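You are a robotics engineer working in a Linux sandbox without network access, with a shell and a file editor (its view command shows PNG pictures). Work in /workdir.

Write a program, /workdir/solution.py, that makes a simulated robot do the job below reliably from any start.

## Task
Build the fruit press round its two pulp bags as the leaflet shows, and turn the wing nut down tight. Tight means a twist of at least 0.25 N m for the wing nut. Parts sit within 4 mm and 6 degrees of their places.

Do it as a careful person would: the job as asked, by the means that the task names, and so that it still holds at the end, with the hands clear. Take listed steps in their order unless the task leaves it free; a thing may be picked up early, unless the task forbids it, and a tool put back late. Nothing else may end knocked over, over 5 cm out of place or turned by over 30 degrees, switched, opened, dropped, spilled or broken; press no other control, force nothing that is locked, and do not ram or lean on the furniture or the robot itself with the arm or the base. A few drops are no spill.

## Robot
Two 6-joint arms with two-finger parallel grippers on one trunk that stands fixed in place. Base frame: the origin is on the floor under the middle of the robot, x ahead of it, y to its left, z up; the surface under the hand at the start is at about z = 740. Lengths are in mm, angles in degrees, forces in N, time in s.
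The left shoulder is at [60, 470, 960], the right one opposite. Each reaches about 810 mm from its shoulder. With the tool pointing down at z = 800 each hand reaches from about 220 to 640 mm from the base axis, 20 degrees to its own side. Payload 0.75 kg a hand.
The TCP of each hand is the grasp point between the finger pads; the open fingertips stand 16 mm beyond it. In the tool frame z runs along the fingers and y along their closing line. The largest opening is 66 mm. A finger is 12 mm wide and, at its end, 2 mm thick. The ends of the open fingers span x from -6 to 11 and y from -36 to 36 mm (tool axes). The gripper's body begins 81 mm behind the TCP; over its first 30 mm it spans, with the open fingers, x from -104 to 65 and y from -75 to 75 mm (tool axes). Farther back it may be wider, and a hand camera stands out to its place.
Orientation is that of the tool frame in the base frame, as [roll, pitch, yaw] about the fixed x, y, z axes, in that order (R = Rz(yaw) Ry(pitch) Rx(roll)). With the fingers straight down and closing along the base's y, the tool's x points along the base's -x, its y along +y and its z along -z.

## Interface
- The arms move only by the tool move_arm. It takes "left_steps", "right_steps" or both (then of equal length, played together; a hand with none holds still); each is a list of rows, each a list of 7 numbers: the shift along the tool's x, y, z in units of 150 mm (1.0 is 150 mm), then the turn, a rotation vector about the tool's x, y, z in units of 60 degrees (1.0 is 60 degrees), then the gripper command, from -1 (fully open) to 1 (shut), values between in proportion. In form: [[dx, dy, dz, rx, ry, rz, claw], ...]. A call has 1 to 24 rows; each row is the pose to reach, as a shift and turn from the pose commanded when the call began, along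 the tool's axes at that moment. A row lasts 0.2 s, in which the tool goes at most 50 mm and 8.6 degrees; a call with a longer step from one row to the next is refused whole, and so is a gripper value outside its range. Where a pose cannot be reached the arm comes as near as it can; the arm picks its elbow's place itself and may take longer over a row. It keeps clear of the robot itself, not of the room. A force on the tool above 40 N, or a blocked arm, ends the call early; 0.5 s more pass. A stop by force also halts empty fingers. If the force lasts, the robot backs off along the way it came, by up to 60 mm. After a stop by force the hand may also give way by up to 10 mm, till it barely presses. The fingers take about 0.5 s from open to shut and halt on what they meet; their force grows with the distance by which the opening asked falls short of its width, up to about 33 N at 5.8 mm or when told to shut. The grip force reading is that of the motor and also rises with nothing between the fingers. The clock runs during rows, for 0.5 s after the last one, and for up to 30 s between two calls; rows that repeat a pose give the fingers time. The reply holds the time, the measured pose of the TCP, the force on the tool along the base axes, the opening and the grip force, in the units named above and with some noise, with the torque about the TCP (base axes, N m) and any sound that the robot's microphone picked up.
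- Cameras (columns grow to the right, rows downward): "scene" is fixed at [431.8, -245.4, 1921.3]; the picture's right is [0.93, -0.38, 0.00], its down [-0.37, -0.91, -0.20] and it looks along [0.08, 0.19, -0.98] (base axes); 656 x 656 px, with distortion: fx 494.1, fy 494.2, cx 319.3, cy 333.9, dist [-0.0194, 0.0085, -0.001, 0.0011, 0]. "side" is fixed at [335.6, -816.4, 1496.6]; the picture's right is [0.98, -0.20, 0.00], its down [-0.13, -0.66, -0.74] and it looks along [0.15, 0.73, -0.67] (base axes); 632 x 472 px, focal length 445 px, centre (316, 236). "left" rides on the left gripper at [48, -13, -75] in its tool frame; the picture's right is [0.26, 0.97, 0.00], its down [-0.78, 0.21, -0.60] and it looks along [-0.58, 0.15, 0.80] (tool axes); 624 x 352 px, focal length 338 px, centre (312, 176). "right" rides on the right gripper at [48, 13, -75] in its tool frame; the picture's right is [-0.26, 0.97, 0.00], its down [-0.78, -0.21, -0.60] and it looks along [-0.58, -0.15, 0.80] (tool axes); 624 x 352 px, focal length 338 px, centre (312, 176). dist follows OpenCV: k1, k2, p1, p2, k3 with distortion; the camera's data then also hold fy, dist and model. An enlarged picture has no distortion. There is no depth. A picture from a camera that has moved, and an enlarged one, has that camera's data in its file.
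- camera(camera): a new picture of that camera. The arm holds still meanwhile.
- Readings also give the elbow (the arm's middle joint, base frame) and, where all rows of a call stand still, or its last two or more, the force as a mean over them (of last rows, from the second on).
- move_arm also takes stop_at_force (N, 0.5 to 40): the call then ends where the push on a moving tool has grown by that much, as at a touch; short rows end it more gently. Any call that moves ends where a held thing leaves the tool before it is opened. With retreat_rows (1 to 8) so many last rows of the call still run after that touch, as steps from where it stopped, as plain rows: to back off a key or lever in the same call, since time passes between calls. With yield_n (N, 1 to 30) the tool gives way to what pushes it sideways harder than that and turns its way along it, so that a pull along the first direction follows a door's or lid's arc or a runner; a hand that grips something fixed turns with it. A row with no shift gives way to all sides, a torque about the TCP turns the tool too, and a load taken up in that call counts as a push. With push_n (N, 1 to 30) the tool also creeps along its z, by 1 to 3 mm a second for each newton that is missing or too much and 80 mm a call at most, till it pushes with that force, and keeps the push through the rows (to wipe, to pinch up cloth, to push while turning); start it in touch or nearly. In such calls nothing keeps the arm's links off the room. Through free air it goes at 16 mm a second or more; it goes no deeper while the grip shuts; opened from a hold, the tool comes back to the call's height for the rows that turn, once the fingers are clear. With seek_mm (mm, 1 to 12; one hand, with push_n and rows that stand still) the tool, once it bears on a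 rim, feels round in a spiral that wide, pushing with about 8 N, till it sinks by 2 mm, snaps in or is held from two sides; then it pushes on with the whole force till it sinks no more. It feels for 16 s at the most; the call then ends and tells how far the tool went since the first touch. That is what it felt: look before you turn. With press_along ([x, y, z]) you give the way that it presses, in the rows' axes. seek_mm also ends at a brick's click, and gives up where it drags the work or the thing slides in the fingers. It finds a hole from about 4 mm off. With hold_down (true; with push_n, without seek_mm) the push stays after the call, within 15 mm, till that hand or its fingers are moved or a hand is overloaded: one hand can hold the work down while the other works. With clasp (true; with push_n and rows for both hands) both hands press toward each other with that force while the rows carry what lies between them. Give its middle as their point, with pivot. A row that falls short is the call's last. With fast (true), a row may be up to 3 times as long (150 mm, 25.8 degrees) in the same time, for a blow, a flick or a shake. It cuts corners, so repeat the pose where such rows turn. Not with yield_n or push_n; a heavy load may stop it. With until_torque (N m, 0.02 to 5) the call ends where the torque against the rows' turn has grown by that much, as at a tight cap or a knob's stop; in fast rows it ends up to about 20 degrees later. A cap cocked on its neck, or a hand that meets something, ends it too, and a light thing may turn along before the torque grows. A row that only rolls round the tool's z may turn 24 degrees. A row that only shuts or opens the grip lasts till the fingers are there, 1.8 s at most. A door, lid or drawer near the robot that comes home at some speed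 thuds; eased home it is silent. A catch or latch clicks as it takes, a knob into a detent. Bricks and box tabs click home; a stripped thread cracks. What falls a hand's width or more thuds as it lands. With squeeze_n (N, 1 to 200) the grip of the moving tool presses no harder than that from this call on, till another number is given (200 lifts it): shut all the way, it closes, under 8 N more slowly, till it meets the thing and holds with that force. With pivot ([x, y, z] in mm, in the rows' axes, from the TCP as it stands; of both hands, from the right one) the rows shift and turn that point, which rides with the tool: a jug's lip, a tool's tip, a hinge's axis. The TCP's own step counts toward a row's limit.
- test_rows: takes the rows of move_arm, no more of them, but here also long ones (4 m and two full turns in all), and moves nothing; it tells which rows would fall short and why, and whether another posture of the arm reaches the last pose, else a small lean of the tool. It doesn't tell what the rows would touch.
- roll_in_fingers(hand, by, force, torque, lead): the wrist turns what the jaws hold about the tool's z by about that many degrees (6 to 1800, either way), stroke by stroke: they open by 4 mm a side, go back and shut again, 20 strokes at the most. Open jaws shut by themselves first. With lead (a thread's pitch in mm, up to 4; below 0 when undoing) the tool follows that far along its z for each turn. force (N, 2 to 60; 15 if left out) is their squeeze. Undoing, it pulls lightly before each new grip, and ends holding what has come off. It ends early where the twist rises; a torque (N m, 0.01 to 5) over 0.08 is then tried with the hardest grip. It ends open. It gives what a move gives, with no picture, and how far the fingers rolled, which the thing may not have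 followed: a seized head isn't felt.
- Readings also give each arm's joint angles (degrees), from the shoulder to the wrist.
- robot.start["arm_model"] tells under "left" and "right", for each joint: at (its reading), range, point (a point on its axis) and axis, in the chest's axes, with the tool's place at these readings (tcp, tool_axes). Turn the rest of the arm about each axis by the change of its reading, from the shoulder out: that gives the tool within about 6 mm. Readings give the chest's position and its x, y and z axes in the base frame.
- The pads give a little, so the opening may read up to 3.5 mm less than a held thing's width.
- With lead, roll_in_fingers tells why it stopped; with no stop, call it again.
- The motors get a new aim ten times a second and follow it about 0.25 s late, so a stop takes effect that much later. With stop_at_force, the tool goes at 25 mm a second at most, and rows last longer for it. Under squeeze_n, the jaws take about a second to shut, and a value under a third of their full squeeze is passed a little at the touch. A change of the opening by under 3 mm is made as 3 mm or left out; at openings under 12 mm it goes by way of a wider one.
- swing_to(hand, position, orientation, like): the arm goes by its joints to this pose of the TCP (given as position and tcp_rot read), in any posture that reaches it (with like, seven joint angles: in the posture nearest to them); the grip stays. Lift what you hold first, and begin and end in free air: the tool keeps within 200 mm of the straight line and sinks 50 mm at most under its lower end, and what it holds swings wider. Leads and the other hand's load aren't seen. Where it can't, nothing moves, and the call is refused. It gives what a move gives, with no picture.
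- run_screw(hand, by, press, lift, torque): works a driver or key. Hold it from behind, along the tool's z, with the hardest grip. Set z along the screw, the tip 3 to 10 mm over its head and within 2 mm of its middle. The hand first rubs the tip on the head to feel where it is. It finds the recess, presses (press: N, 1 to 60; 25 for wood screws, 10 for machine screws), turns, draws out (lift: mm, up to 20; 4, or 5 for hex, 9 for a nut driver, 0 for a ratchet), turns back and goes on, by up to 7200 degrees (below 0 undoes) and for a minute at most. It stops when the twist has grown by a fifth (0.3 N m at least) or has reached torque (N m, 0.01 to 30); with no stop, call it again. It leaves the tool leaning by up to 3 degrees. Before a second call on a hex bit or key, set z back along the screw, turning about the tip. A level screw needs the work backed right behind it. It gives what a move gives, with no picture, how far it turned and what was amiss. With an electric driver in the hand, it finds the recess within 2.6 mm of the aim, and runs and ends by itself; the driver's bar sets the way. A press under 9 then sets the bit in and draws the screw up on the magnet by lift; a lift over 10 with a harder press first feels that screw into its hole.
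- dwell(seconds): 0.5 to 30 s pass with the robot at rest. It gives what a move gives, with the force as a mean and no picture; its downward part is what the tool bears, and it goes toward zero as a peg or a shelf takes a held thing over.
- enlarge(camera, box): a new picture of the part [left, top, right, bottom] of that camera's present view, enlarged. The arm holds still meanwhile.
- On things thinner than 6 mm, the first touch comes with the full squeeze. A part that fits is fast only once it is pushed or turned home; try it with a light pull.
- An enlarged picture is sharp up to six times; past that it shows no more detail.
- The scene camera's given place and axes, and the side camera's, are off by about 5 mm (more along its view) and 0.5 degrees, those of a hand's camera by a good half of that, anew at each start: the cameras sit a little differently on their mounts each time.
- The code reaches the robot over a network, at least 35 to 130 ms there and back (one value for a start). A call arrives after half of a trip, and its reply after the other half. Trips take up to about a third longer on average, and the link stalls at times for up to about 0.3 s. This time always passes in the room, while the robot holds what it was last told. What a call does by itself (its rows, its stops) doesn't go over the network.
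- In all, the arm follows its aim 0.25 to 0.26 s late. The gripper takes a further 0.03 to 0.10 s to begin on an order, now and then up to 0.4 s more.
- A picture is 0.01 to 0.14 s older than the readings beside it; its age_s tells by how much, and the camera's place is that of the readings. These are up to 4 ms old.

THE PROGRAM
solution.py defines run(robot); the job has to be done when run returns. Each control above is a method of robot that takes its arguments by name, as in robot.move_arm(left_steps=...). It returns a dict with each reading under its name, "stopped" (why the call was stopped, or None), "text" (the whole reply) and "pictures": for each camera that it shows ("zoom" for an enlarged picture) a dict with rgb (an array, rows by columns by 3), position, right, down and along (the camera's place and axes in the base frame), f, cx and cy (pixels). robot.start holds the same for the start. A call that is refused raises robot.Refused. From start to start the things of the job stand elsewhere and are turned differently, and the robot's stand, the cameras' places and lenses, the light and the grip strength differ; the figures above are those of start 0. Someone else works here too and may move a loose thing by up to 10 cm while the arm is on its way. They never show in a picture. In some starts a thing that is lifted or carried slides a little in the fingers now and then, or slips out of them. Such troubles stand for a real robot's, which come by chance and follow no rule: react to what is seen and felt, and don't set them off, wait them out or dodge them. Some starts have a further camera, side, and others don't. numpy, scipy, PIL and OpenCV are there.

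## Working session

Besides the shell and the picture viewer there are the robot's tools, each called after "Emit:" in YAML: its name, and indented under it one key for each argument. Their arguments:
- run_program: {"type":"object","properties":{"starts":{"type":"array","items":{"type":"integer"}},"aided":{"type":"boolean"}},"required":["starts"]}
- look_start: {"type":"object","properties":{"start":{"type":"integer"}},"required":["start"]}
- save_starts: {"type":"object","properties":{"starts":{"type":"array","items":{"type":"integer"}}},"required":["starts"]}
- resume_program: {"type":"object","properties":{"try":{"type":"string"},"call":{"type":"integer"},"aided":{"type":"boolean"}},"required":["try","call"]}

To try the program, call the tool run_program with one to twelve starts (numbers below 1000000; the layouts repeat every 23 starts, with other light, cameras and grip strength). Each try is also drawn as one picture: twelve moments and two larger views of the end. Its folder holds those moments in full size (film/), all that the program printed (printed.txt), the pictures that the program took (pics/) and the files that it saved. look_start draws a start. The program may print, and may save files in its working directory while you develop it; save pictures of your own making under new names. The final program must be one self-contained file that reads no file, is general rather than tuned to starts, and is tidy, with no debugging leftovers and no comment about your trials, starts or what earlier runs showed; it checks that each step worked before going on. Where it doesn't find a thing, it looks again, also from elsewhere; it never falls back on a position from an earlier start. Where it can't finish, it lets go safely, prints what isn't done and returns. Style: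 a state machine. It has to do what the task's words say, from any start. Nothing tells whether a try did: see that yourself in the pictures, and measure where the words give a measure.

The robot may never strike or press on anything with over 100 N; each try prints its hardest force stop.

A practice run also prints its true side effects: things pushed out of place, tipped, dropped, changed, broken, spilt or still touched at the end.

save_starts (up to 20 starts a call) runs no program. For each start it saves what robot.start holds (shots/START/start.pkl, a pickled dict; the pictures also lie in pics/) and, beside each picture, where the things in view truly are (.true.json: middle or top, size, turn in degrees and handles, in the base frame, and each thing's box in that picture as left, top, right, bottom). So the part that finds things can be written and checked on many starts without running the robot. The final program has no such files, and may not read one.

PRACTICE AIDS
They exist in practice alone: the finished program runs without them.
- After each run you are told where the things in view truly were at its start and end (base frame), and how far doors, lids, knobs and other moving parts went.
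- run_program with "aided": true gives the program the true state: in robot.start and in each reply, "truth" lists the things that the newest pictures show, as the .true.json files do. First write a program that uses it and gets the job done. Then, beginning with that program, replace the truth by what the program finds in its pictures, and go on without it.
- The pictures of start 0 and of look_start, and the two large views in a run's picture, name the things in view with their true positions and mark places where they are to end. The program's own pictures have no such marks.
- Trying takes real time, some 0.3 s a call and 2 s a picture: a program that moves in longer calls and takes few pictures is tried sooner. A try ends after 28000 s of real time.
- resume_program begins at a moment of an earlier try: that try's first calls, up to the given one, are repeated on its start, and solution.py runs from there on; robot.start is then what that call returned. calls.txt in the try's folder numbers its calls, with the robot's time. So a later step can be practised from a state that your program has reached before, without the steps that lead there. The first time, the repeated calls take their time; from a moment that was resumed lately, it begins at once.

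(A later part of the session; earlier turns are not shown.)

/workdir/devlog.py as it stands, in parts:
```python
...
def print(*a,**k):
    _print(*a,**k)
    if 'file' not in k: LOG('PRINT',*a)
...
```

```bash
cd /workdir && ./lg 21 16 | grep -B4 "STOPPED" | cut -c1-190 | head -24; echo; ./lg 24 56 | grep -c swing; ./st 24 55 | tail -32
```

```text
202s c165 jaws r 0 -> 0.0 force 15.7
205s c166 swing r [2 48 76 95 30 -109] 1 err [0.1 -0.1 0.3 -1 -0.2 0.5]
206s c167 glide r 4mm miss [2.1 0.9 -3.2] F [-6 0 19] open 0.0
206s c168 fit21 close_in bag q0.41 views [70] d [14.8 -21 2.9 -3.1 -4.2 -23.5] at [229.6 -272.5 763.3]
207s c169 STOPPED move_arm stopped in row 4 (right hand): the force on the tool passed its limit at 40 N (the readings are from after the stop); the commanded pose is now the measured one [(
--
223s c185 jaws r 0 -> 0.0 force 0.1
226s c186 swing r [2 48 76 95 30 -109] 1 err [-0 0 0.3 -0 -0.4 0.2]
227s c187 glide r 0mm miss [-0.9 -1.5 -3 ] F [5 0 8] open 0.0
227s c188 fit26 close_in bag q0.46 views [78] d [14.6 -18.8 -1.4 -4.6 0.2 -22 ] at [229.4 -270.3 759 ]
229s c189 STOPPED move_arm stopped in row 4 (right hand): the force on the tool passed its limit at 40 N (the readings are from after the stop); the commanded pose is now the measured one [(
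--
246s c205 jaws r 0 -> 0.0 force 0.0
250s c206 swing r [2 48 76 95 30 -109] 1 err [-0.1 -0.1 0.4 -0.5 -0.5 0.7]
251s c207 glide r 2mm miss [-0.1 -1.5 -3.1] F [-7 -1 19] open 0.0
251s c208 fit31 close_in bag q0.41 views [86] d [2.8 -22.4 -1.5 -5.5 0.7 -21.7] at [217.6 -273.9 758.9]
252s c209 STOPPED move_arm stopped in row 4 (right hand): the force on the tool passed its limit at 40 N (the readings are from after the stop); the commanded pose is now the measured one [(
--
254s c211 jaws r 0 -> 0.0 force 0.0
257s c212 swing r [2 48 76 95 30 -109] 1 err [0.1 -0.1 0.4 -1.1 -0.3 0.6]
258s c213 glide r 4mm miss [1.1 -2 -3.1] F [-7 1 24] open 0.0
258s c214 fit32 close_in bag q0.41 views [88] d [6.7 -20 -0.6 -1.9 0.5 -21.2] at [221.5 -271.5 759.8]
260s c215 STOPPED move_arm stopped in row 4 (right hand): the force on the tool passed its limit at 40 N (the readings are from after the stop); the commanded pose is now the measured one [(
--

195
1348s c1134 PUT [31 0 861] drop 36 q[30 47 43 43 68 110] score 3.3
1412s c1181 ADJUST top bag[30 -5 860] right tip[18 -25 910] dir[0.19,0.36,-0.91] stroke[2 5 0] to[32 0 860] score 2.6
1433s c1196 NUDGE top bag[151 -136 763] right tip[151 -136 802] dir[0.57,0.47,-0.67] stroke[71 -97 0] to[222 -233 763] score -0.9
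1459s c1210 SURVEY bag 
1491s c1234 NUDGE top bag[151 -135 762] right tip[151 -135 801] dir[0.56,0.49,-0.67] stroke[71 -97 0] to[222 -232 762] score -7.7
1512s c1244 PRINT NUDGE: a pose is out of the right arm's reach
1514s c1246 SURVEY bag 
1546s c1270 NUDGE side bag[153 -134 761] right tip[125 -189 758] dir[0.26,0.52,-0.81] stroke[5 30 0] to[158 -104 761] score 2.0
1564s c1281 SURVEY bag 
1595s c1305 NUDGE top bag[166 -106 758] right tip[166 -106 797] dir[0.66,0.35,-0.67] stroke[50 -69 0] to[216 -175 758] score -1.3
1620s c1319 SURVEY bag 
1652s c1343 NUDGE top bag[164 -102 758] right tip[164 -102 797] dir[0.68,0.29,-0.67] stroke[50 -69 0] to[214 -171 758] score -8.2
1677s c1357 SURVEY bag 
1707s c1381 NUDGE top bag[166 -99 757] right tip[166 -99 796] dir[0.59,0.45,-0.67] stroke[37 -114 0] to[203 -213 757] score -15.8
1732s c1393 SURVEY bag 
1763s c1417 NUDGE top bag[164 -101 760] right tip[164 -101 798] dir[0.49,0.71,-0.5] stroke[9 -29 0] to[173 -129 760] score 2.1
1787s c1431 SURVEY bag 
1819s c1455 NUDGE top bag[166 -99 758] right tip[166 -99 796] dir[0.59,0.46,-0.67] stroke[37 -114 0] to[203 -213 758] score -22.7
1845s c1468 SURVEY bag 
1879s c1493 NUDGE top bag[167 -99 758] right tip[167 -99 796] dir[0.6,0.44,-0.67] stroke[37 -114 0] to[204 -213 758] score -29.8
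1906s c1508 SURVEY bag 
1938s c1532 NUDGE top bag[167 -99 758] right tip[167 -99 796] dir[0.6,0.44,-0.67] stroke[37 -114 0] to[204 -213 758] score -36.8
1964s c1546 SURVEY bag 
1999s c1571 NUDGE top bag[169 -98 758] right tip[169 -98 797] dir[0.6,0.43,-0.67] stroke[37 -114 0] to[206 -212 758] score -43.9
2022s c1583 SURVEY bag 
2056s c1607 NUDGE top bag[166 -100 760] right tip[166 -100 798] dir[0.51,0.7,-0.5] stroke[26 -81 0] to[193 -181 760] score -27.7
2078s c1619 PRINT NUDGE: a pose is out of the right arm's reach
2080s c1621 SURVEY bag 
2113s c1645 NUDGE top bag[168 -100 760] right tip[168 -100 798] dir[0.5,0.71,-0.5] stroke[9 -29 0] to[178 -128 760] score -19.2
2137s c1660 SURVEY bag 
2170s c1685 NUDGE top bag[171 -98 757] right tip[171 -98 796] dir[0.6,0.44,-0.67] stroke[37 -114 0] to[208 -212 757] score -50.9
2194s c1697 SURVEY bag 
```

```bash
cd /workdir && ./lg 24 55 1196 1246 | grep -vE "cam |pan q|cal " | cut -c1-170 | head -50; ./lg 24 55 1270 1281 | grep -vE "cam |pan q|cal " | cut -c1-170; ls runs/024_start55/*.jpg | head -30 | tr '\n' ' '
```

```text
1433s c1196 fit158 inspect bag q0.80 views [433,434] d [0.8 -0.6 1.5 0.5 -0.4 -0.1] at [32 -0.6 862.5]
1433s c1196 MISFIT bag [0.25,0.21] [0.8 -0.6 1.5 0.5 -0.4 -0.1]
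1433s c1196 CHOOSE bag 
1433s c1196 NUDGE bag nudge top bag[151 -136 763] right tip[151 -136 802] dir[0.57,0.47,-0.67] stroke[71 -97 0] to[222 -233 763] score -0.9
1437s c1197 jaws r 36 -> 36.0 force 0.2
1441s c1198 swing r [23 39 84 47 17 -60] 2 err [-0.3 0.6 -0.6 -0.1 0.4 0.1]
1442s c1199 glide r 4mm miss [1.9 0.6 0.4] F [10 4 -5] open 36.0
1442s c1200 fit159 close_in bag q0.77 views [435] d [-0.6 1.3 0.2 -0.9 -0.8 -0.4] at [150.5 -134.8 763.2]
1444s c1201 glide r 36mm miss [0.3 1.1 -0.4] F [-8 -3 3] open 36.0
1444s c1202 fit160 close_in bag q0.79 views [435,436] d [-0 1.7 0.6 -1.3 -0.5 -0.3] at [151.1 -134.4 763.6]
1446s c1203 glide r 35mm miss [1.4 0.4 1.6] F [-10 -5 3] open 36.0
1447s c1204 glide r 1mm miss [0.3 0.1 0.9] F [2 1 -1] open 36.0
1448s c1205 glide r 15mm miss [0.8 3.6 5.5] F [-0 -0 14] open 36.0
1453s c1206 glide r 121mm miss [-9.1 -3.7 -25.4] F [-13 -3 4] open 36.0
1454s c1207 glide r 11mm miss [-9.5 -2.3 -27.6] F [-14 -3 4] open 36.0
1455s c1208 glide r 14mm miss [-5.2 -0.6 -12.8] F [-0 -1 3] open 36.0
1457s c1209 glide r 19mm miss [0.2 0.6 0.1] F [15 3 -6] open 36.0
1459s c1210 glide r 52mm miss [-1.1 -1.9 0.1] F [13 2 -4] open 36.0
1459s c1210 SURVEY bag 
1463s c1211 swing r [0 -60 122 0 112 0] 1 err [2.5 -0.8 -0.3 -0.9 0.1 2.9]
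1470s c1221 swing l [60 13 100 -75 52 -34] 1 err [-0.3 0.1 0.1 0.1 -0.4 -0.3]
1472s c1222 glide l 5mm miss [2.4 2 -2.2] F [-3 6 -1] open 66.0
1477s c1224 swing l [0 -60 122 0 112 0] 1 err [1.1 -0.7 -0 0.2 0.1 1.3]
1480s c1225 swing r [16 20 96 60 47 29] 1 err [0.3 1 -1 -0.3 -0.1 0.5]
1482s c1226 glide r 3mm miss [2.5 2.4 1.1] F [10 2 -3] open 36.0
1483s c1228 swing r [12 7 111 49 33 33] 1 err [0.5 -0.1 -0 -0.7 -0.4 1.1]
1484s c1229 glide r 6mm miss [-0.7 0.7 -3.1] F [-6 -1 1] open 36.0
1486s c1231 swing r [-2 29 92 70 66 16] 1 err [-0.1 0 -0.1 -0.2 -0.1 -0.1]
1487s c1232 glide r 5mm miss [-0.5 -0.1 -0.8] F [-8 -0 2] open 36.0
1491s c1234 swing r [0 -60 122 0 112 0] 1 err [-0.6 -1 0.2 0 -0.3 -1 ]
1491s c1234 survey pla[-213,-242,759]q78 nut[-189,-363,766]q75 boa[-10,-195,764]q71 blo[50,-266,765]q70 boa[-10,-325,764]q68 blo[-190,-463,755]q62 bag[151,-135,762]q61
1491s c1234 CHOOSE bag 
1491s c1234 NUDGE bag nudge top bag[151 -135 762] right tip[151 -135 801] dir[0.56,0.49,-0.67] stroke[71 -97 0] to[222 -232 762] score -7.7
1491s c1234 jaws r 36 -> 36.0 force 0.1
1499s c1235 swing r [23 39 83 49 18 -63] 1 err [-0.2 -0 -0.7 -0.1 0.7 0.1]
1500s c1236 glide r 1mm miss [1.9 0.3 2.9] F [6 1 1] open 36.0
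1500s c1237 fit161 close_in bag q0.80 views [450] d [-0.7 0.1 0.5 -2.2 1 0.1] at [150.7 -134.8 762.5]
1501s c1238 glide r 35mm miss [0.3 -1.4 2.4] F [-9 -4 2] open 36.0
1501s c1239 fit162 close_in bag q0.79 views [450,451] d [-0.1 0.8 0.8 -2.9 1.4 -0.1] at [151.2 -134.1 762.8]
1502s c1240 glide r 3mm miss [0.7 -0.3 0.2] F [-8 -3 2] open 36.0
1504s c1241 glide r 34mm miss [0.6 -0.5 0.9] F [-10 -6 2] open 36.0
1506s c1242 glide r 16mm miss [1.6 5.7 4.9] F [-5 -2 16] open 36.0
1511s c1243 glide r 121mm miss [-8.5 -3.2 -26.6] F [-15 -3 3] open 36.0
1512s c1244 glide r 6mm miss [-11 -4.6 -26 ] F [-15 -4 4] open 36.0
1512s c1244 q [array([1.,-61.,122.,0.,112.,1]),array([14.,70.,37.,28.,38.,-47])] ['_state','nudge','attempt','nudge_part','drag','g','glide','joints']
1512s c1244 PRINT NUDGE: a pose is out of the right arm's reach
1512s c1244 RECOVER bag 
1514s c1246 glide r 52mm miss [-1.6 -1.1 0.2] F [15 3 -5] open 36.0
1514s c1246 SURVEY bag 
1546s c1270 swing r [0 -60 122 0 112 0] 1 err [-2.8 -0.9 -0.2 -0.3 0.2 -2.9]
1546s c1270 survey pla[-213,-242,759]q78 nut[-189,-363,766]q75 boa[-10,-195,764]q71 blo[50,-266,765]q70 boa[-10,-326,764]q69 blo[-190,-463,755]q62 bag[153,-134,761]q66
1546s c1270 CHOOSE bag 
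1546s c1270 NUDGE bag nudge side bag[153 -134 761] right tip[125 -189 758] dir[0.26,0.52,-0.81] stroke[5 30 0] to[158 -104 761] score 2.0
1546s c1270 jaws r 36 -> 36.0 force 0.1
1552s c1271 swing r [13 46 75 39 44 -78] 1 err [0.2 -0.6 1.3 0.3 -0.7 -0.4]
1553s c1272 glide r 4mm miss [-2.6 -3.3 -0.9] F [-8 -2 2] open 36.0
1553s c1273 fit163 close_in bag q0.75 views [465] d [-0.2 -0 -0.5 0.2 -0.6 0.3] at [152.9 -134 760.4]
1555s c1274 glide r 37mm miss [-2.2 -1.4 -1 ] F [-9 -2 3] open 36.0
1555s c1275 fit164 close_in bag q0.76 views [465,466] d [-0.3 0.1 -0.3 0.2 -0.7 0.3] at [152.8 -133.9 760.5]
1557s c1276 glide r 36mm miss [-0.4 -0.6 0.4] F [-11 -3 3] open 36.0
1558s c1277 glide r 18mm miss [1.3 -3.3 -0.7] F [-12 -4 3] open 36.0
1560s c1278 glide r 26mm miss [0.8 -4.2 -1.6] F [-14 -6 3] open 36.0
1561s c1279 glide r 1mm miss [0.5 -0.2 0.1] F [4 1 -1] open 36.0
1562s c1280 glide r 18mm miss [0 0.9 2.1] F [14 5 -3] open 36.0
1564s c1281 glide r 70mm miss [-1.6 0 -1 ] F [10 3 -4] open 36.0
1564s c1281 SURVEY bag 
runs/024_start55/survey24.jpg runs/024_start55/survey279.jpg runs/024_start55/survey310.jpg runs/024_start55/survey325.jpg runs/024_start55/survey383.jpg runs/024_start55/survey39.jpg runs/024_start55/survey449.jpg runs/024_start55/survey464.jpg runs/024_start55/survey479.jpg runs/024_start55/survey494.jpg runs/024_start55/survey509.jpg runs/024_start55/survey524.jpg runs/024_start55/survey539.jpg runs/024_start55/survey554.jpg runs/024_start55/survey569.jpg runs/024_start55/survey584.jpg runs/024_start55/survey599.jpg runs/024_start55/survey614.jpg runs/024_start55/survey629.jpg 
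```

```bash
cd /workdir && cat fv.py | head -30; python fv.py a 24:55 159-160 p436 && python - <<'E'
import cv2,numpy as np
a=cv2.imread('/workdir/runs/024_start55/survey24.jpg'); print(a.shape)
b=cv2.imread('/workdir/tmp/a.png'); print(b.shape)
a=a[:, a.shape[1]//2-100:]
k=900/a.shape[1]; a=cv2.resize(a,None,fx=k,fy=k)
b=cv2.resize(b,None,fx=900/b.shape[1],fy=900/b.shape[1])
cv2.imwrite('/workdir/tmp/a.png',np.vstack([a,b]))
E
```

```text
import sys,cv2,numpy as np
# fv.py run start n n n ... : fit overlays in rows up to 1500 px
out=sys.argv[1]; ims=[]
for a in sys.argv[2:]:
    if ':' in a: d='/workdir/runs/%03d_start%s'%(int(a.split(':')[0]),a.split(':')[1]); continue
    if a[0]=='p':
        import glob; fs=sorted(glob.glob(d+'/pics/*.png'),key=lambda f:int(f.split('/')[-1].split('_')[0])); fs=[f for f in fs if not f.split('/')[-1].startswith('000')]; im=cv2.imread(fs[int(a[1:])-1]); ims.append(cv2.resize(im,(im.shape[1]*300//im.shape[0],300),interpolation=cv2.INTER_AREA)); continue
    lo,hi=(a.split('-')*2)[:2]
    for n in range(int(lo),int(hi)+1):
        im=cv2.imread(d+'/fits/%03d.jpg'%n)
        if im is not None: ims+=np.split(im,im.shape[1]//300,1)
rows=[[]]
for im in ims:
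    if sum(i.shape[1] for i in rows[-1])+im.shape[1]>1600: rows.append([])
    rows[-1].append(im)
rows=[np.hstack(r) for r in rows]; W=max(r.shape[1] for r in rows)
cv2.imwrite(f'/workdir/tmp/{out}.png',np.vstack([np.pad(r,((0,0),(0,W-r.shape[1]),(0,0))) for r in rows]))
(767, 1664, 3)
(300, 1431, 3)
```

View /workdir/tmp/a.png

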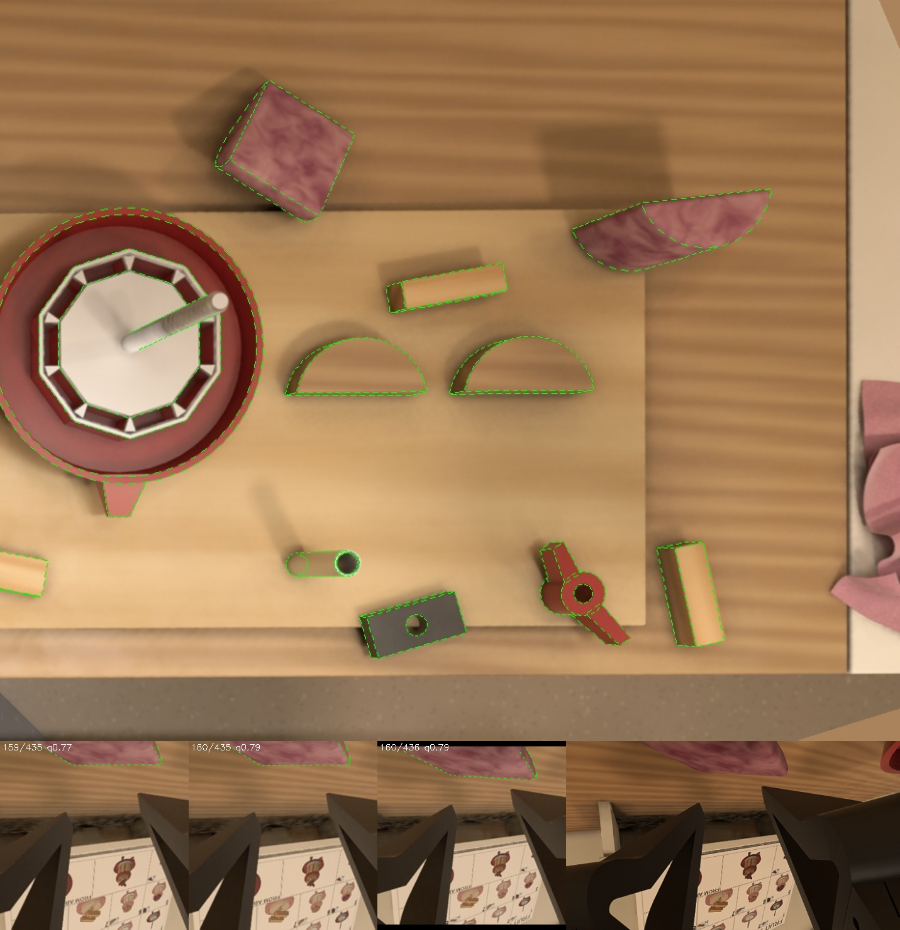

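```bash
cd /workdir && for f in runs/0{1[5-9],2[0-4]}_start*/log.txt; do if grep -q TWISTED $f; then echo "== $f"; grep -E "TWISTED|M \[|STOPPED.*torque|PRESS MOVED" $f | sed -E 's/.*M (\[[^]]*\]) (open.*)/M\1 \2/; s/.*STOPPED.*row ([0-9]+).*/STOP row \1/; s/.*TWISTED/ T/; s/.*PRESS MOVED to/ MOVED/; s/ +/ /g' | tr '\n' ' ' | sed 's/resisted False/\n/g; s/resisted True/R\n/g' | tail -5; fi; done 2>/dev/null | cut -c1-150 | head -70
```

```text
== runs/019_start25/log.txt
 STOP row 4  T hand 51 nut 17 R
 STOP row 3  T hand 2 nut 0 R
  MOVED [ 0.1 -2.3 -1.1]  T hand 27 nut 1 
  MOVED [ 0.1 -2.2 -1.9]  MOVED [ 1.4 -4.5 -3. ]  T hand 26 nut 1 
 == runs/019_start29/log.txt
 STOP row 20  T hand 84 nut 70 R
 STOP row 3  T hand 2 nut 2 R
  MOVED [-10.3 -5.4 -7.7]  T hand 28 nut 2 
  MOVED [-20. -9.2 -15. ]  T hand 27 nut 2 
 == runs/019_start34/log.txt
 M[-0.12, -0.2, 0.22] open 32.0  T hand 74 nut 74 
 M[0.14, 0.03, 0.21] open 32.0  T hand 73 nut 73 
 M[0.28, -0.12, 1.09] open 45.5  T hand 74 nut 45 
  MOVED [-2.4 -0.2 -3.1] STOP row 20  T hand 34 nut 0 R
 == runs/024_start48/log.txt
 M[-0.14, -0.04, 0.23] open 32.0  T hand 70 nut 70 
 M[-0.08, 0.07, 0.44] open 33.1  T hand 70 nut 60 
 STOP row 14  T hand 31 nut 8 R
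 STOP row 15  T hand 26 nut 4 R
 == runs/024_start56/log.txt
 M[-0.01, -0.03, 0.48] open 32.0  T hand 70 nut 70 
 M[-0.01, 0.03, 0.47] open 33.5  T hand 39 nut 18 
 STOP row 12  MOVED [-10.8 -5.2 -6.9]  T hand 39 nut 8 R
  MOVED [-10.7 -5.4 -8.4] STOP row 14  MOVED [-27.5 -11.3 -21.4]  T hand 40 nut 2 R
 == runs/024_start72/log.txt
 M[-0.22, 0.05, 0.17] open 31.9  T hand 70 nut 70 
 M[0.17, 0.15, 0.26] open 31.9  T hand 50 nut 50 
 M[0.34, 0.2, 0.58] open 33.5  T hand 70 nut 48 
 STOP row 15  T hand 42 nut 8 R
 
```

```bash
cd /workdir && for f in runs/0{1[0-9],2[0-4]}_start*/log.txt; do grep -q "held thing left" $f && { echo "== $f"; grep -E "^[0-9]+s c[0-9]+ u[0-9]+ (PICK|HAND_OVER|PUT|STOPPED|EXAMINE|LAY_DOWN)" $f | grep -B1 -A1 "held thing left" | sed -E 's/ u[0-9]+//; s/ +/ /g; s/\. / /g; s/ dir\[.*//; s/;.*//; s/ drop .*//; s/move_arm stopped in//; s/: the held.*//' | cut -c1-90 | tr '\n' '|' | sed 's/|--|/\n/g'; echo; }; done 2>/dev/null
```

```text
== runs/018_start1/log.txt
435s c311 PICK bag take bag[ 107 -206 796.] right w43 pad[ 5 -0 33.]|459s c322 STOPPED  row 3 (right hand)|
== runs/018_start10/log.txt
514s c372 HAND_OVER bag pass take bag[-135 78 920.] left w37 pad[ -1 -18 20.]|518s c373 STOPPED  row 15 (right hand)|
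== runs/018_start11/log.txt
467s c336 HAND_OVER board pass take board[-190 24 1000.] left w40 pad[-2 24 -5.]|471s c337 STOPPED  row 16 (right hand)|
== runs/018_start16/log.txt
269s c184 STOPPED  row 5 (left hand): the arm was blocked|272s c186 STOPPED  row 6 (right hand)|272s c186 HAND_OVER bag pass take bag[-189 25 1000.] left w37 pad[ -1 -18 31.]|
== runs/018_start20/log.txt
101s c70 HAND_OVER bag pass take bag[-181 56 920.] left w35 pad[ -2 -24 -31.]|121s c81 STOPPED  row 2 (left hand)|125s c83 PUT bag put [ 31 0 861.]|
== runs/019_start30/log.txt
180s c130 PICK bag take bag[ 203 -345 762.] right w47 pad[ 5 -0 30.]|201s c141 STOPPED  row 5 (right hand)|227s c165 PICK bag take bag[ 218 -339 762.] right w47 pad[ 5 10 30.]|
== runs/019_start34/log.txt
1436s c1107 STOPPED  row 7 (left hand): the arm was blocked|1439s c1109 STOPPED  row 4 (left hand)|1466s c1128 STOPPED  row 20 (left hand): the torque grew by the amount asked|
== runs/019_start35/log.txt
458s c370 PICK stave take stave[-40 323 768.] left w30 pad[ 0 0 -52.]|474s c380 STOPPED  row 6 (left hand)|512s c407 PICK stave take stave[-40 317 768.] left w30 pad[-0 -0 42.]|
== runs/019_start39/log.txt
245s c169 PICK bag take bag[ 191 -219 760.] right w45 pad[ -6 20 -30.]|266s c182 STOPPED  row 5 (right hand)|332s c239 PICK bag take bag[ 215 -206 759.] right w41 pad[ -6 14 -35.]|
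== runs/019_start50/log.txt
912s c720 PUT bag put [ 31 0 861.]|922s c722 STOPPED  row 17 (left hand)|1029s c798 PICK bag take bag[113 176 783.] left w39 pad[ 0 0 31.]|
== runs/024_start55/log.txt
866s c723 PICK stave take stave[ 79 514 745.] left w30 pad[ 3 -0 52.]|884s c734 STOPPED  row 6 (left hand)|920s c761 PICK stave take stave[-122 468 745.] left w30 pad[ 3 0 -42.]
1162s c977 PICK hoop take hoop[-125 250 762.] left w16 pad[45 45 3.]|1179s c991 STOPPED  row 5 (left hand)|1215s c1020 PICK hoop take hoop[-123 250 759.] left w16 pad[ 17 -62 3.]|
== runs/024_start60/log.txt
932s c705 PICK bag take bag[ 112 -371 796.] right w39 pad[ 0 0 31.]|949s c716 STOPPED  row 7 (right hand)|979s c741 PICK bag take bag[ 109 -245 796.] right w39 pad[ 0 0 31.]
1193s c893 PUT bag put [-31 0 861.]|1195s c894 STOPPED  row 6 (right hand)|
== runs/024_start61/log.txt
1970s c1588 PUT block put [ 22 0 938.]|1972s c1589 STOPPED  row 6 (right hand)|2067s c1660 PICK block take block[ 9 -187 765.] right w22 pad[ 0 18 4.]
2108s c1699 PICK block take block[-184 -102 764.] right w22 pad[ 0 -0 -4.]|2125s c1711 STOPPED  row 5 (right hand)|2158s c1737 PICK block take block[-184 -99 764.] right w22 pad[-0 0 4.]|
== runs/024_start72/log.txt
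805s c641 PUT stave put [-55 -18 852.]|809s c642 STOPPED  row 13 (left hand)|896s c710 PICK stave take stave[-97 73 767.] left w10 pad[ 0 0 52.]
1457s c1189 PICK plate take plate[-193 -253 759.] right w34 pad[-0 0 0.]|1472s c1199 STOPPED  row 5 (right hand)|1510s c1227 PICK plate take plate[-193 -253 760.] right w34 pad[14 0 0.]|
== runs/024_start73/log.txt
715s c583 PICK stave take stave[-223 131 754.] left w30 pad[0 0 0.]|740s c595 STOPPED  row 3 (left hand)|783s c625 PICK stave take stave[-231 131 748.] right w30 pad[ 3 0 -24.]|
```

```bash
cd /workdir && ./lg 24 60 878 897 | cut -c1-170; ./st 24 73 | grep -A6 -B2 STOPPED | cut -c1-140 | head -20
```

```text
1171s c878 glide r 6mm miss [-0.4 0.1 1.2] F [0 -1 2] open 0.0
1171s c879 cam 335 none
1175s c880 swing r [0 -60 122 0 112 0] 1 err [-4.3 -1.4 1.4 0.6 -0.8 -4 ]
1175s c880 cam 332 none
1175s c880 cam 333 none
1175s c880 cam 334 none
1175s c880 cam 335 none
1175s c880 survey blo[-190,-100,765]q78 blo[-118,-284,764]q74 pla[-214,-243,759]q72 boa[-11,-195,765]q72 boa[-71,-445,759]q73 nut[-192,-372,766]q58 bag[196,-438,781]q71
1175s c880 cal left [-0.3 -0.2 -0.2 0 2.4 -0.7] [-0.2 -2.4 -2.2 -0.2 -0 0 ]
1175s c880 cal right [0.1 -0.1 0.2 1.3 1.4 -3.3] [0.1 0.6 6.6 -0.2 0.1 0.1]
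1175s c880 CHOOSE bag 
1175s c880 PICK bag take bag[196 -438 781] right w37 pad[-1 21 33] dir[0.52,-0.58,-0.63] q[26 65 43 -55 65 -81] way[0 0 70] then None score 8.9 skew 0
1178s c881 jaws r 47 -> 46.4 force 0.0
1183s c882 swing r [26 59 42 -53 69 -88] 1 err [0.3 0.4 -1.4 -0.3 0.6 -0.3]
1184s c883 glide r 3mm miss [0.8 1.1 2.8] F [17 10 -2] open 46.4
1184s c884 fit129 close_in bag q0.74 views [336] d [-1.1 1.7 4.1 1 -0.1 -0.8] at [194.9 -436.7 784.9]
1186s c885 glide r 31mm miss [1.5 -0.3 3 ] F [2 2 3] open 46.4
1186s c886 fit130 close_in bag q0.75 views [336,337] d [-0.3 0.5 3.6 -1.5 -2 -0.5] at [195.7 -437.9 784.4]
1187s c887 glide r 5mm miss [0.6 -0.3 1.2] F [-3 -2 2] open 46.4
1188s c888 glide r 33mm miss [1.3 -0.3 3 ] F [-8 -4 2] open 46.4
1189s c889 glide r 5mm miss [-0.6 0.2 -1.9] F [-8 -6 1] open 46.4
1191s c890 jaws r 0 -> 36.7 force 29.9
1193s c891 glide r 73mm miss [1.2 -0.5 3 ] F [2 1 -7] open 36.7
1193s c893 fit131 look_in_hand bag q0.86 views [338,339] d [1.2 -1.2 -3.5 -1.2 -1.7 0.9] at [194.4 -436.5 858.3]
1193s c893 CARRY bag 
1193s c893 PUT bag put [-31 0 861] drop 36 q[40 48 42 -136 -63 -60] in[[-27.0,20.0,10.0],[-54.0,39.0,20.0]] back[1 -38 59] score 1.2
1195s c894 STOPPED move_arm stopped in row 6 (right hand): the held thing left the tool; the commanded pose is now the measured one [([0.01,0.02,-0.01],[0.5,-0.6,0.0]),([
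1195s c894 PRINT PUT: the right arm stopped: stopped in row 6 (right hand): the held thing left the tool; the commanded pose is now the measured one
1195s c894 RECOVER bag 
1196s c895 CHECK bag 
1196s c896 pan q0.87 n171 [0.2 -0.1 0 ]
1196s c896 fit132 inspect bag q0.57 views [340] d [4.8 -0.6 25.7 -9.5 -6.2 -1.1] at [-26.4 -0.6 886.7]
1198s c897 jaws r 66 -> 66.0 force 0.0
679s c554 PUT [-55 18 852] drop 2 q[44 44 46 16 71 -23] score 4.8
715s c583 PICK stave[-223 131 754] left w30 pad[0 0 0] dir[-0.07,-0.7,-0.71] q[42 33 124 -87 -35 14] then right score 3.9 skew 27
740s c595 STOPPED row 3 (left hand): the held thing left the tool
740s c595 PRINT PICK: the left arm stopped: stopped in row 3 (left hand): the held thing left the tool
742s c597 SURVEY stave 
783s c625 PICK stave[-231 131 748] right w30 pad[3 0 -24] dir[-0.03,0.55,-0.83] q[62 54 68 -140 -33 -76] then None score 0.9 skew 29
810s c638 PRINT PICK: the right hand meets something on its way to the stave
813s c640 SURVEY stave 
851s c667 PICK stave[-233 132 749] left w30 pad[3 0 -53] dir[-0.04,-0.29,-0.95] q[46 25 123 29 26 77] then right score 2.2 skew 26
```

```bash
cd /workdir && for s in 48 56 72; do echo == $s; ./lg 24 $s | grep -E "MISFIT|ADJUST" | grep -v stave | cut -c1-110 | sed -E 's/^[0-9]+s //'; done; ls runs/024_start48/film | tr '\n' ' '; python - <<'E'
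import glob,cv2,numpy as np,json
ims=[]
for s in (48,56,72):
    fs=sorted(glob.glob(f'/workdir/runs/024_start{s}/pics/*zoom*.png'),key=lambda f:int(f.split('/')[-1].split('_')[0]))
    im=cv2.imread(fs[-1]); h,w=im.shape[:2]; ims.append(cv2.resize(im[h//6:h*5//6,w//6:w*5//6],(500,500),interpolation=cv2.INTER_AREA))
cv2.imwrite('/workdir/tmp/a.png',np.hstack(ims))
E
```

```text
== 48
c116 MISFIT sleeve [0.17,0.01] [-0 0.7 0.3 0 -0 0.5]
c861 MISFIT hoop [0.18,0.03] [0.7 -0.2 -0.3 0.2 -0 0.6]
c923 MISFIT bag [0.14,0.14] [-0.3 -0.4 1.2 -0.6 -0.3 0.5]
c981 MISFIT bag [0.57,0.57] [0.3 2.3 1 -3.4 0 -3.4]
c1021 MISFIT board [0.21,0.16] [0.1 -0.8 1.4 -0 -0.4 0.3]
c1055 MISFIT board [0.57,0.16] [1.5 -1.7 1.4 -0.2 0.2 0.8]
c1090 MISFIT block [0.13,0.18] [0.5 0.1 1.4 0.1 0 0.3]
c1130 MISFIT block [0.08,0.09] [0.2 -0.3 1.1 -0.1 0.3 0.3]
c1191 MISFIT plate [0.26,0.19] [-0.7 -0.7 1.4 0.6 -0.1 -0.1]
c1230 MISFIT nut [0.01,0.02] [-0 -0 0.2 -0 0.1 -0.1]
== 56
c115 MISFIT sleeve [0.06,0.12] [-0 0.2 1.2 -0.2 0.1 -0.1]
c703 MISFIT hoop [0.61,0.05] [1.5 -2 -0.1 0 0.3 0.3]
c767 MISFIT bag [0.91,0.25] [-1.9 -3.1 0.9 1.5 0.1 0.5]
c767 ADJUST bag nudge top bag[29 -3 862] right tip[18 -25 911] dir[0.19,0.36,-0.91] stroke[2 4 -0] to[31 
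c791 MISFIT bag [0.54,0.13] [2.2 -0.1 0.6 0.8 -0.2 0.8]
c905 MISFIT bag [0.56,0.57] [0.9 1.7 3 -2.4 -0.4 -3.4]
c962 MISFIT board [0.3,0.09] [1.2 -0.3 1.1 0.4 0 0 ]
c1022 MISFIT board [0.2,0.2] [0.6 -0.5 1.5 0.7 -0.4 -0.1]
c1060 MISFIT block [0.08,0.08] [0.2 0.3 1 -0.1 -0.4 -0.2]
c1096 MISFIT block [0.44,0.16] [-1.8 0 1.4 -0.4 0.4 -0 ]
c1137 MISFIT plate [0.09,0.17] [-0.3 0.1 1.4 0.1 -0.2 0.1]
c1206 MISFIT nut [0.02,0.01] [0 -0.1 0.5 -0 -0.1 -0.3]
== 72
c115 MISFIT sleeve [0.12,0.04] [0.4 0.2 0.8 -0.2 0.2 -0.3]
c829 MISFIT hoop [0.29,0.24] [-0.2 -1.1 -1.4 -0.6 1.3 -0.5]
c887 MISFIT bag [0.2,0.17] [0.1 -0.8 0.8 -1 0.2 -0.1]
c987 MISFIT bag [0.19,0.11] [-0.6 -0.5 1.1 0.2 0.6 1.1]
c1046 MISFIT board [0.32,0.32] [0.7 -1 2 1.1 -0 0.4]
c1106 MISFIT board [0.11,0.21] [0.1 -0.4 1.6 0.8 -0.2 0.2]
c1153 MISFIT block [0.52,0.07] [2 0.5 0.7 -0.4 0.1 -0.2]
c1189 MISFIT block [0.2,0.06] [0.4 0.7 0.9 -0.2 -0.3 -0.5]
c1284 MISFIT plate [0.26,0.23] [0.9 -0.5 1.6 0.5 -0.1 -0.1]
c1321 MISFIT nut [0.03,0.03] [-0.1 -0.1 0.3 0 0.1 -0 ]
00_0s.png 01_52s.png 02_136s.png 03_192s.png 04_308s.png 05_475s.png 06_728s.png 07_948s.png 08_1167s.png 09_1363s.png 10_1683s.png 11_2000s.png 
```

View /workdir/tmp/a.png

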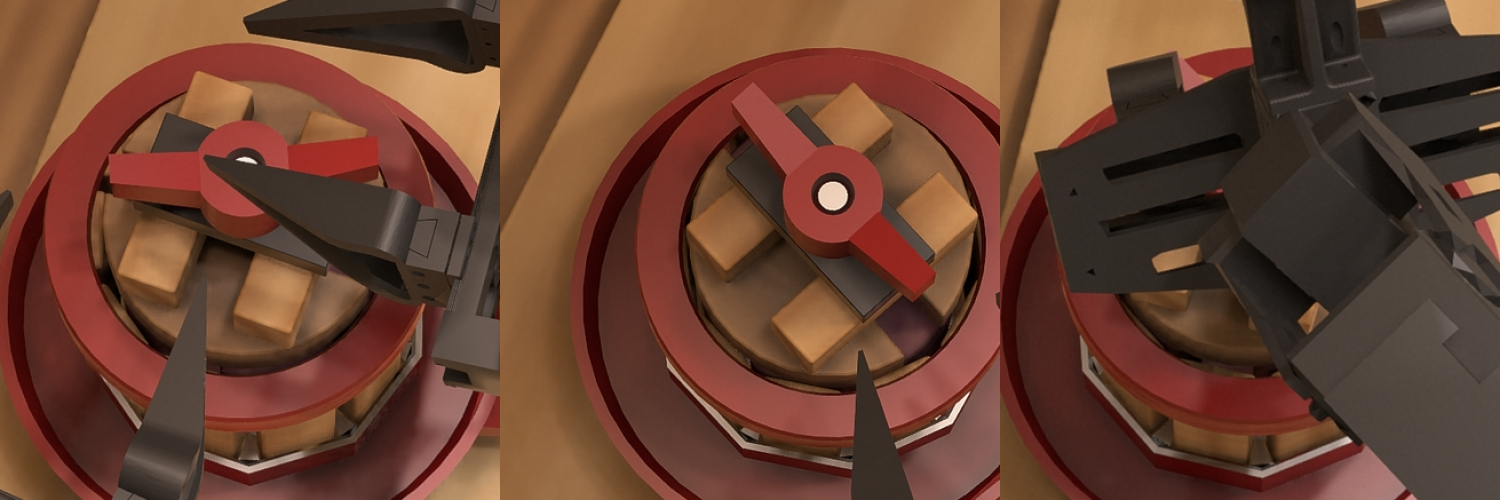

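```bash
cd /workdir && for f in runs/024_start*/log.txt; do s=$(echo $f | sed -E 's/.*start([0-9]+).*/\1/'); grep " PRINT " $f | sed -E "s/^([0-9]+)s c([0-9]+) u[0-9]+ PRINT (.*)/\3|$s:\2/; s/stopped in row [0-9]+ \([a-z]+ hand\)//; s/(left|right) //g; s/ \(the readings[^|]*//; s/; the commanded[^|]*//"; done | awk -F'|' '{n[$1]++; w[$1]=w[$1]" "$2} END{for(k in n) print n[k], k, "::", substr(w[k],1,90)}' | sort -rn | cut -c1-190
```

```text
12 SURVEY: the arm did not get where it was sent ::  40:728 40:760 40:762 40:764 40:766 40:768 40:770 40:772 40:774 40:776 51:968 51:971
11 CHOOSE: no stave can be taken ::  73:772 73:827 73:881 73:935 73:990 73:1046 73:1100 73:1155 73:1209 73:1264 73:1318
11 CHOOSE: no bag can be taken ::  60:911 60:967 60:1021 60:1077 60:1132 60:1187 60:1241 60:1295 60:1350 60:1406 60:1461
10 CHOOSE: no hoop is in view ::  44:884 44:938 44:994 44:1050 44:1104 44:1160 44:1215 44:1269 44:1324 44:1378
9 SURVEY: the arm has no way back ::  51:972 51:973 51:974 51:975 51:976 51:977 51:978 51:979 51:980
7 PICK: the stave is not where it was ::  40:620 47:336 47:621 47:777 51:425 55:809 61:770
6 PICK: the arm stopped: : the held thing the tool ::  55:734 55:991 60:716 61:1711 72:1199 73:595
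5 PUT: the stave does not go into its place ::  44:731 48:484 51:231 55:396 55:473
4 NUDGE: a pose is out of the arm's reach ::  32:502 32:538 55:1244 55:1619
4 HAND_OVER: the arm stopped: : the force on the tool passed its limit at 40 N ::  47:1043 47:1048 72:899 72:906
3 The press is built and the wing nut is tight. ::  48:1474 56:1471 72:1546
3 PUT: the hoop does not go into its place ::  61:1075 61:1175 61:1266
3 PUT: the arm stopped: : the held thing the tool ::  60:894 61:1589 72:642
3 PICK: the hand meets something on its way to the stave ::  73:638 73:676 73:744
2 Not done: fit the hoop, fit the bag, fit the bag, fit the board, fit the board, fit the block, fit the block, fit the plate, fit the nut, tighten the wing nut ::  44:1378 51:980
2 EXAMINE: the arm stopped: : the force on the tool passed its limit at 40 N ::  47:1046 72:904
2 CHECK: the bag does not sit right ::  32:249 60:911
1 PUT: the stave has moved in the hand ::  44:608
1 PUT: the stave does not show clearly in the hand ::  48:363
1 PUT: the hoop does not show clearly in the hand ::  44:795
1 PUT: the arm did not get where it was sent ::  51:948
1 PUT: a pose is out of the arm's reach ::  51:935
1 PICK: the stave lies otherwise than it seemed ::  61:701
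1 PICK: the sleeve lies otherwise than it seemed ::  51:63
1 PICK: the sleeve is not where it was ::  55:64
1 PICK: the nut is not where it was ::  56:1145
1 PICK: the hoop is not where it was ::  44:860
1 PICK: the hand did not get hold of the stave ::  40:724
1 Not done: fit the stave, fit the stave, fit the hoop, fit the bag, fit the bag, fit the board, fit the board, fit the block, fit the block, fit the plate, fit the nut, tighten the wing nut
1 Not done: fit the stave, fit the hoop, fit the bag, fit the bag, fit the board, fit the board, fit the block, fit the block, fit the plate, fit the nut, tighten the wing nut ::  73:1318
1 Not done: fit the bag, fit the board, fit the board, fit the block, fit the block, fit the plate, fit the nut, tighten the wing nut ::  60:1461
1 HAND_OVER: the hoop is not where it was ::  44:815
1 FINISH: the arm has no way back ::  51:980
1 FINISH: the arm did not get where it was sent ::  40:777
1 EXAMINE: the hoop does not show clearly in the hand ::  44:785
1 EXAMINE: the arm did not get where it was sent ::  51:955
1 CHECK: the stave is not in its place ::  72:655
1 CHECK: the block is not in its place ::  61:1604
```

```bash
cd /workdir && for x in 40:620 47:336 47:621 47:777 51:425 55:809 61:770; do s=${x%:*}; c=${x#*:}; echo "== $x"; ./lg 24 $s $((c-9)) $((c+45)) | grep -E " PICK |close_in" | head -4 | sed -E 's/ dir.*//; s/^[0-9]+s //' | cut -c1-130; done
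```

```text
== 40:620
c614 PICK stave take stave[123 227 758] left w30 pad[3 0 -53]
c618 fit92 close_in stave q0.47 views [239] d [-1.1 2.2 1.8 -0.6 0.3 -0.5] at [122.1 229.6 759.7]
c620 fit93 close_in stave q0.48 views [239,240] d [-0.7 -0.3 -2.3 -0.9 3.9 0.1] at [122.5 227.2 755.7]
== 47:336
c328 PICK stave take stave[-74 399 757] left w30 pad[2 0 -54]
c334 fit48 close_in stave q0.46 views [120] d [-0.5 -2.1 1.5 -1.2 1.7 -0.5] at [-74.6 397.2 758.9]
c336 fit49 close_in stave q0.47 views [120,121] d [-0.3 -2.5 0.8 -0.8 1.8 -0.4] at [-74.4 396.9 758.3]
c365 PICK stave take stave[-74 399 758] left w30 pad[3 0 -53]
== 47:621
c613 PICK stave take stave[-171 -164 812] right w10 pad[0 0 52]
c619 fit89 close_in stave q0.57 views [229] d [-15.6 -30.1 7.2 3.2 -4.4 -4.6] at [-186.2 -193.7 819.1]
c621 fit90 close_in stave q0.64 views [229,230] d [-10.7 -24.9 2.9 1.5 -4.2 -4.9] at [-181.3 -188.5 814.8]
c651 fit91 close_in stave q0.77 views [244] d [0.1 0.3 0.2 -0.2 -0.1 -0.1] at [109.6 144.4 757 ]
== 47:777
c771 PICK stave take stave[134 426 761] left w30 pad[0 0 52]
c775 fit97 close_in stave q0.27 views [289] d [-4.7 -0.1 -1 1.3 -2.3 -5.5] at [129 426.2 760.3]
c777 fit98 close_in stave q0.41 views [289,290] d [-6.3 -3.7 -2.1 1.6 -6.2 -2.5] at [127.4 422.7 759.2]
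c809 fit99 close_in stave q0.79 views [304] d [-0.9 -0 0.2 0.2 0.1 0.3] at [134.8 440 745.8]
== 51:425
c417 PICK stave take stave[-38 440 755] left w30 pad[0 -0 42]
c423 fit59 close_in stave q0.76 views [156] d [-0.4 0.1 2.4 -0.6 -0.2 -0.2] at [-38.8 440.2 757.2]
c425 fit60 close_in stave q0.48 views [156,157] d [-1.4 -0.5 3.9 -2.2 -0.3 0 ] at [-39.8 439.5 758.7]
c451 PICK stave take stave[10 218 782] left w30 pad[0 0 -52]
== 55:809
c802 PICK stave take stave[84 507 744] left w30 pad[3 0 -52]
c807 fit112 close_in stave q0.74 views [296] d [35.2 8.8 3 -2.2 9 -0.2] at [119.4 515.5 747.1]
c809 fit113 close_in stave q0.22 views [296,297] d [6.7 -1 3 -1.1 1.1 -0.1] at [90.9 505.8 747.1]
c839 fit114 close_in stave q0.87 views [311] d [1.3 0.6 -2.5 2 -8.3 0 ] at [174.6 528.3 742.9]
== 61:770
c764 PICK stave take stave[-152 -154 812] right w10 pad[0 0 52]
c768 fit107 close_in stave q0.37 views [286] d [1.4 -24.7 0.4 -2.7 3.1 -16.9] at [-150.7 -178.3 812.3]
c770 fit108 close_in stave q0.28 views [286,287] d [-4.1 -24.5 -0.6 -5.1 2.5 -19 ] at [-156.2 -178.1 811.4]
c798 fit109 close_in stave q0.73 views [301] d [4.5 3.4 -7.7 -6.8 -9.6 -3.6] at [136.8 194.8 737.4]
```

```bash
cd /workdir && for x in 44:731 48:484 51:231 55:396 55:473; do s=${x%:*}; c=${x#*:}; echo "== $x"; ./lg 24 $s $((c-62)) $((c+40)) | grep -E " PUT |glide .\*|EXAMINED|MISFIT" | sed -E 's/ in\[\[.*//; s/^[0-9]+s //; s/ glide .\* [0-9]+mm miss//; s/ open.*//; s/ F \[[^]]*\]//' | tr '\n' ';' | cut -c1-900; echo; done
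```

```text
== 44:731
c674 [2.8 -0 8.7];c675 [5 -0.3 12.9];c676 [6.5 -1.1 17.5];c677 [0.7 -0 0 ];c686 [2.9 -0.3 7.6];c687 [4.8 -0.5 12.8];c688 [7 -0.8 17.8];c689 [0.1 0.1 0.2];c698 [4 -0.3 9.7];c699 [-0.5 -0.6 0.8];c708 [1.1 -0.9 8.1];c709 [4 -0.9 13 ];c710 [6.2 -1 17.6];c711 [-1 0.5 -1 ];c719 [2.8 -0.2 7.9];c720 [4.4 -0.5 12.5];c721 [5.7 -1.2 17.2];c722 [-0.7 0 0 ];c730 [2.8 -0.4 9.5];c731 [-0.4 1.3 -0.4];c741 EXAMINED moved [0.3 -0.8 -0.2 -1.3 -1 0.6] pad [3.1 -0.3 -53 ];c741 PUT stave put [-55 -18 852] drop 12 q[64 40 75 -67 71 -72];c754 [2.1 -0.2 8 ];c755 [2.5 -0.1 4 ];c756 [1.5 0.5 0.4];c764 MISFIT stave [0.14,0.08] [0.1 -0 1 -0.2 -0.1 0.8];

== 48:484
c423 PUT stave put [0 58 852] drop 12 q[33 43 54 36 63 -72];c443 [0.7 -7.2 12.2];c444 [0.1 -0.1 0.1];c449 [-0.9 -6.6 12.6];c450 [0.3 2.7 0.4];c459 [1.6 -8.1 14.9];c460 [-0.9 -0.7 0.1];c467 [1.8 -7.5 14.1];c468 [-1.6 -1.4 -1.4];c477 [1.3 -5.3 13.6];c478 [-0.1 -0.5 -0.5];c483 [-0.1 -6.3 13.9];c484 [0.5 -1.5 -1.2];c495 EXAMINED moved [1.1 0.3 1.5 4.7 1.6 4.9] pad [4.3 0.2 54.3];c495 PUT stave put [0 58 852] drop 12 q[31 40 67 55 55 -88];c511 [1 -3.8 8.5];c512 [-0.1 -1.2 0.4];c513 [0.3 -0.7 2.4];c521 MISFIT stave [0.36,0.17] [-0.5 0.9 1.2 0.9 0.4 2.1];

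== 51:231
c179 [4.8 0.5 10.1];c180 [0.1 -1 2.7];c188 [3 3.8 13.2];c189 [0.4 -3.8 -1.5];c198 [4.2 4.5 13.3];c199 [1 -0.3 0.9];c208 [4.1 3.3 13 ];c209 [0.5 -0.9 0.4];c218 [2.2 -0.4 6.4];c219 [2.6 0.5 12.7];c220 [2.7 0.5 18 ];c221 [0.8 -0.8 0 ];c230 [4.3 1.8 10.1];c231 [-2.2 -0.1 2.2];c241 EXAMINED moved [0.5 1 0.9 1.5 -1.4 0.1] pad [2.6 -0.9 52.9];

== 55:396
c351 [2.6 2.4 9.7];c352 [-0.7 -0 2.4];c360 [4.4 2.9 10 ];c361 [1.9 -0.2 -1.6];c369 [3.1 3.2 9 ];c370 [0.1 -0.4 2.8];c376 [3.7 3.2 9.6];c377 [-2.3 0.9 0.5];c385 [3.6 2.8 9.6];c386 [-0.6 0.4 2 ];c393 [2.5 1.7 7.6];c394 [4.3 5.4 12.2];c395 [6.8 7.6 16.6];c396 [0.6 1.5 0.9];c408 EXAMINED moved [-3.5 4.2 -3.4 -11.9 4.6 -12.4] pad [0.4 3.2 50.9];c408 PUT stave put [34 -47 852] drop 2 q[42 32 81 -22 19 23];c426 [3.1 3.5 9.4];c427 [-0.5 -0.2 -2.8];c436 [2.6 2.5 9.8];

== 55:473
c426 [3.1 3.5 9.4];c427 [-0.5 -0.2 -2.8];c436 [2.6 2.5 9.8];c437 [0.5 1.3 -2.6];c446 [4.1 1.9 11.8];c447 [-1.6 -0.7 -0.9];c454 [3 2.5 9.5];c455 [-0.4 1.9 2.8];c464 [3 1.7 9.8];c465 [1.6 -0.3 1.7];c472 [3.1 3.5 11.6];c473 [-2.8 1.2 2.4];c485 EXAMINED moved [0.9 1.7 1.4 -9.8 -1.7 -7.7] pad [0.4 2.4 52.3];c504 PUT stave put [34 -47 852] drop 12 q[44 47 60 34 18 145];
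```

```bash
cd /workdir && ./lg 24 47 | W=900 grep -oE "c[0-9]+ survey.*" | head -4 | cut -c1-330; W=900 ./lg 24 47 | grep survey | grep -oE "sta\[-1[0-9]+,-[0-9]+,[0-9]+\]q[0-9]+" | tr '\n' ' '; echo;  W=900 ./lg 24 61 | grep survey | grep -oE "sta\[-?[0-9]+,-[0-9]+,[0-9]+\]q[0-9]+" | tr '\n' ' '; python fv.py a 24:47 48-49 89-90 24:40 93 24:51 60 24:61 107
```

```text
c56 survey hoo[-126,204,762]q73 bag[107,-206,796]q71 bag[-30,-477,759]q66 nut[-198,-367,767]q69 pla[-88,-313,759]q73 boa[-10,-195,764]q72 boa[86,-416,763]q63 blo[-179,-76,765]q66 blo[124,-294,763]q69 sle[-165,-155,793]q82 sta[
c365 survey sta[63,502,745]q83 sta[109,144,757]q79 pla[-88,-313,759]q73 hoo[-126,204,762]q71 sta[112,296,757]q73 boa[-10,-195,764]q72 bag[107,-206,796]q71 nut[-198,-367,767]q69 blo[124,-294,763]q69 sta[15,402,757]q75 bag[-30,
c613 survey sta[109,144,757]q81 pla[-88,-313,759]q73 boa[-10,-195,764]q72 bag[107,-206,796]q71 hoo[-126,204,762]q71 nut[-198,-367,767]q69 blo[124,-294,763]q69 bag[-30,-477,759]q66 blo[-179,-76,765]q66 boa[86,-416,763]q63 sta[
c648 survey sta[109,144,757]q81 pla[-88,-313,759]q73 boa[-10,-195,764]q72 bag[107,-206,796]q71 hoo[-126,204,762]q75 nut[-198,-367,767]q69 blo[124,-294,763]q69 bag[-30,-477,759]q66 blo[-180,-76,765]q67 boa[86,-416,763]q63
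sta[-171,-164,812]q63 
sta[-152,-154,812]q62 
```

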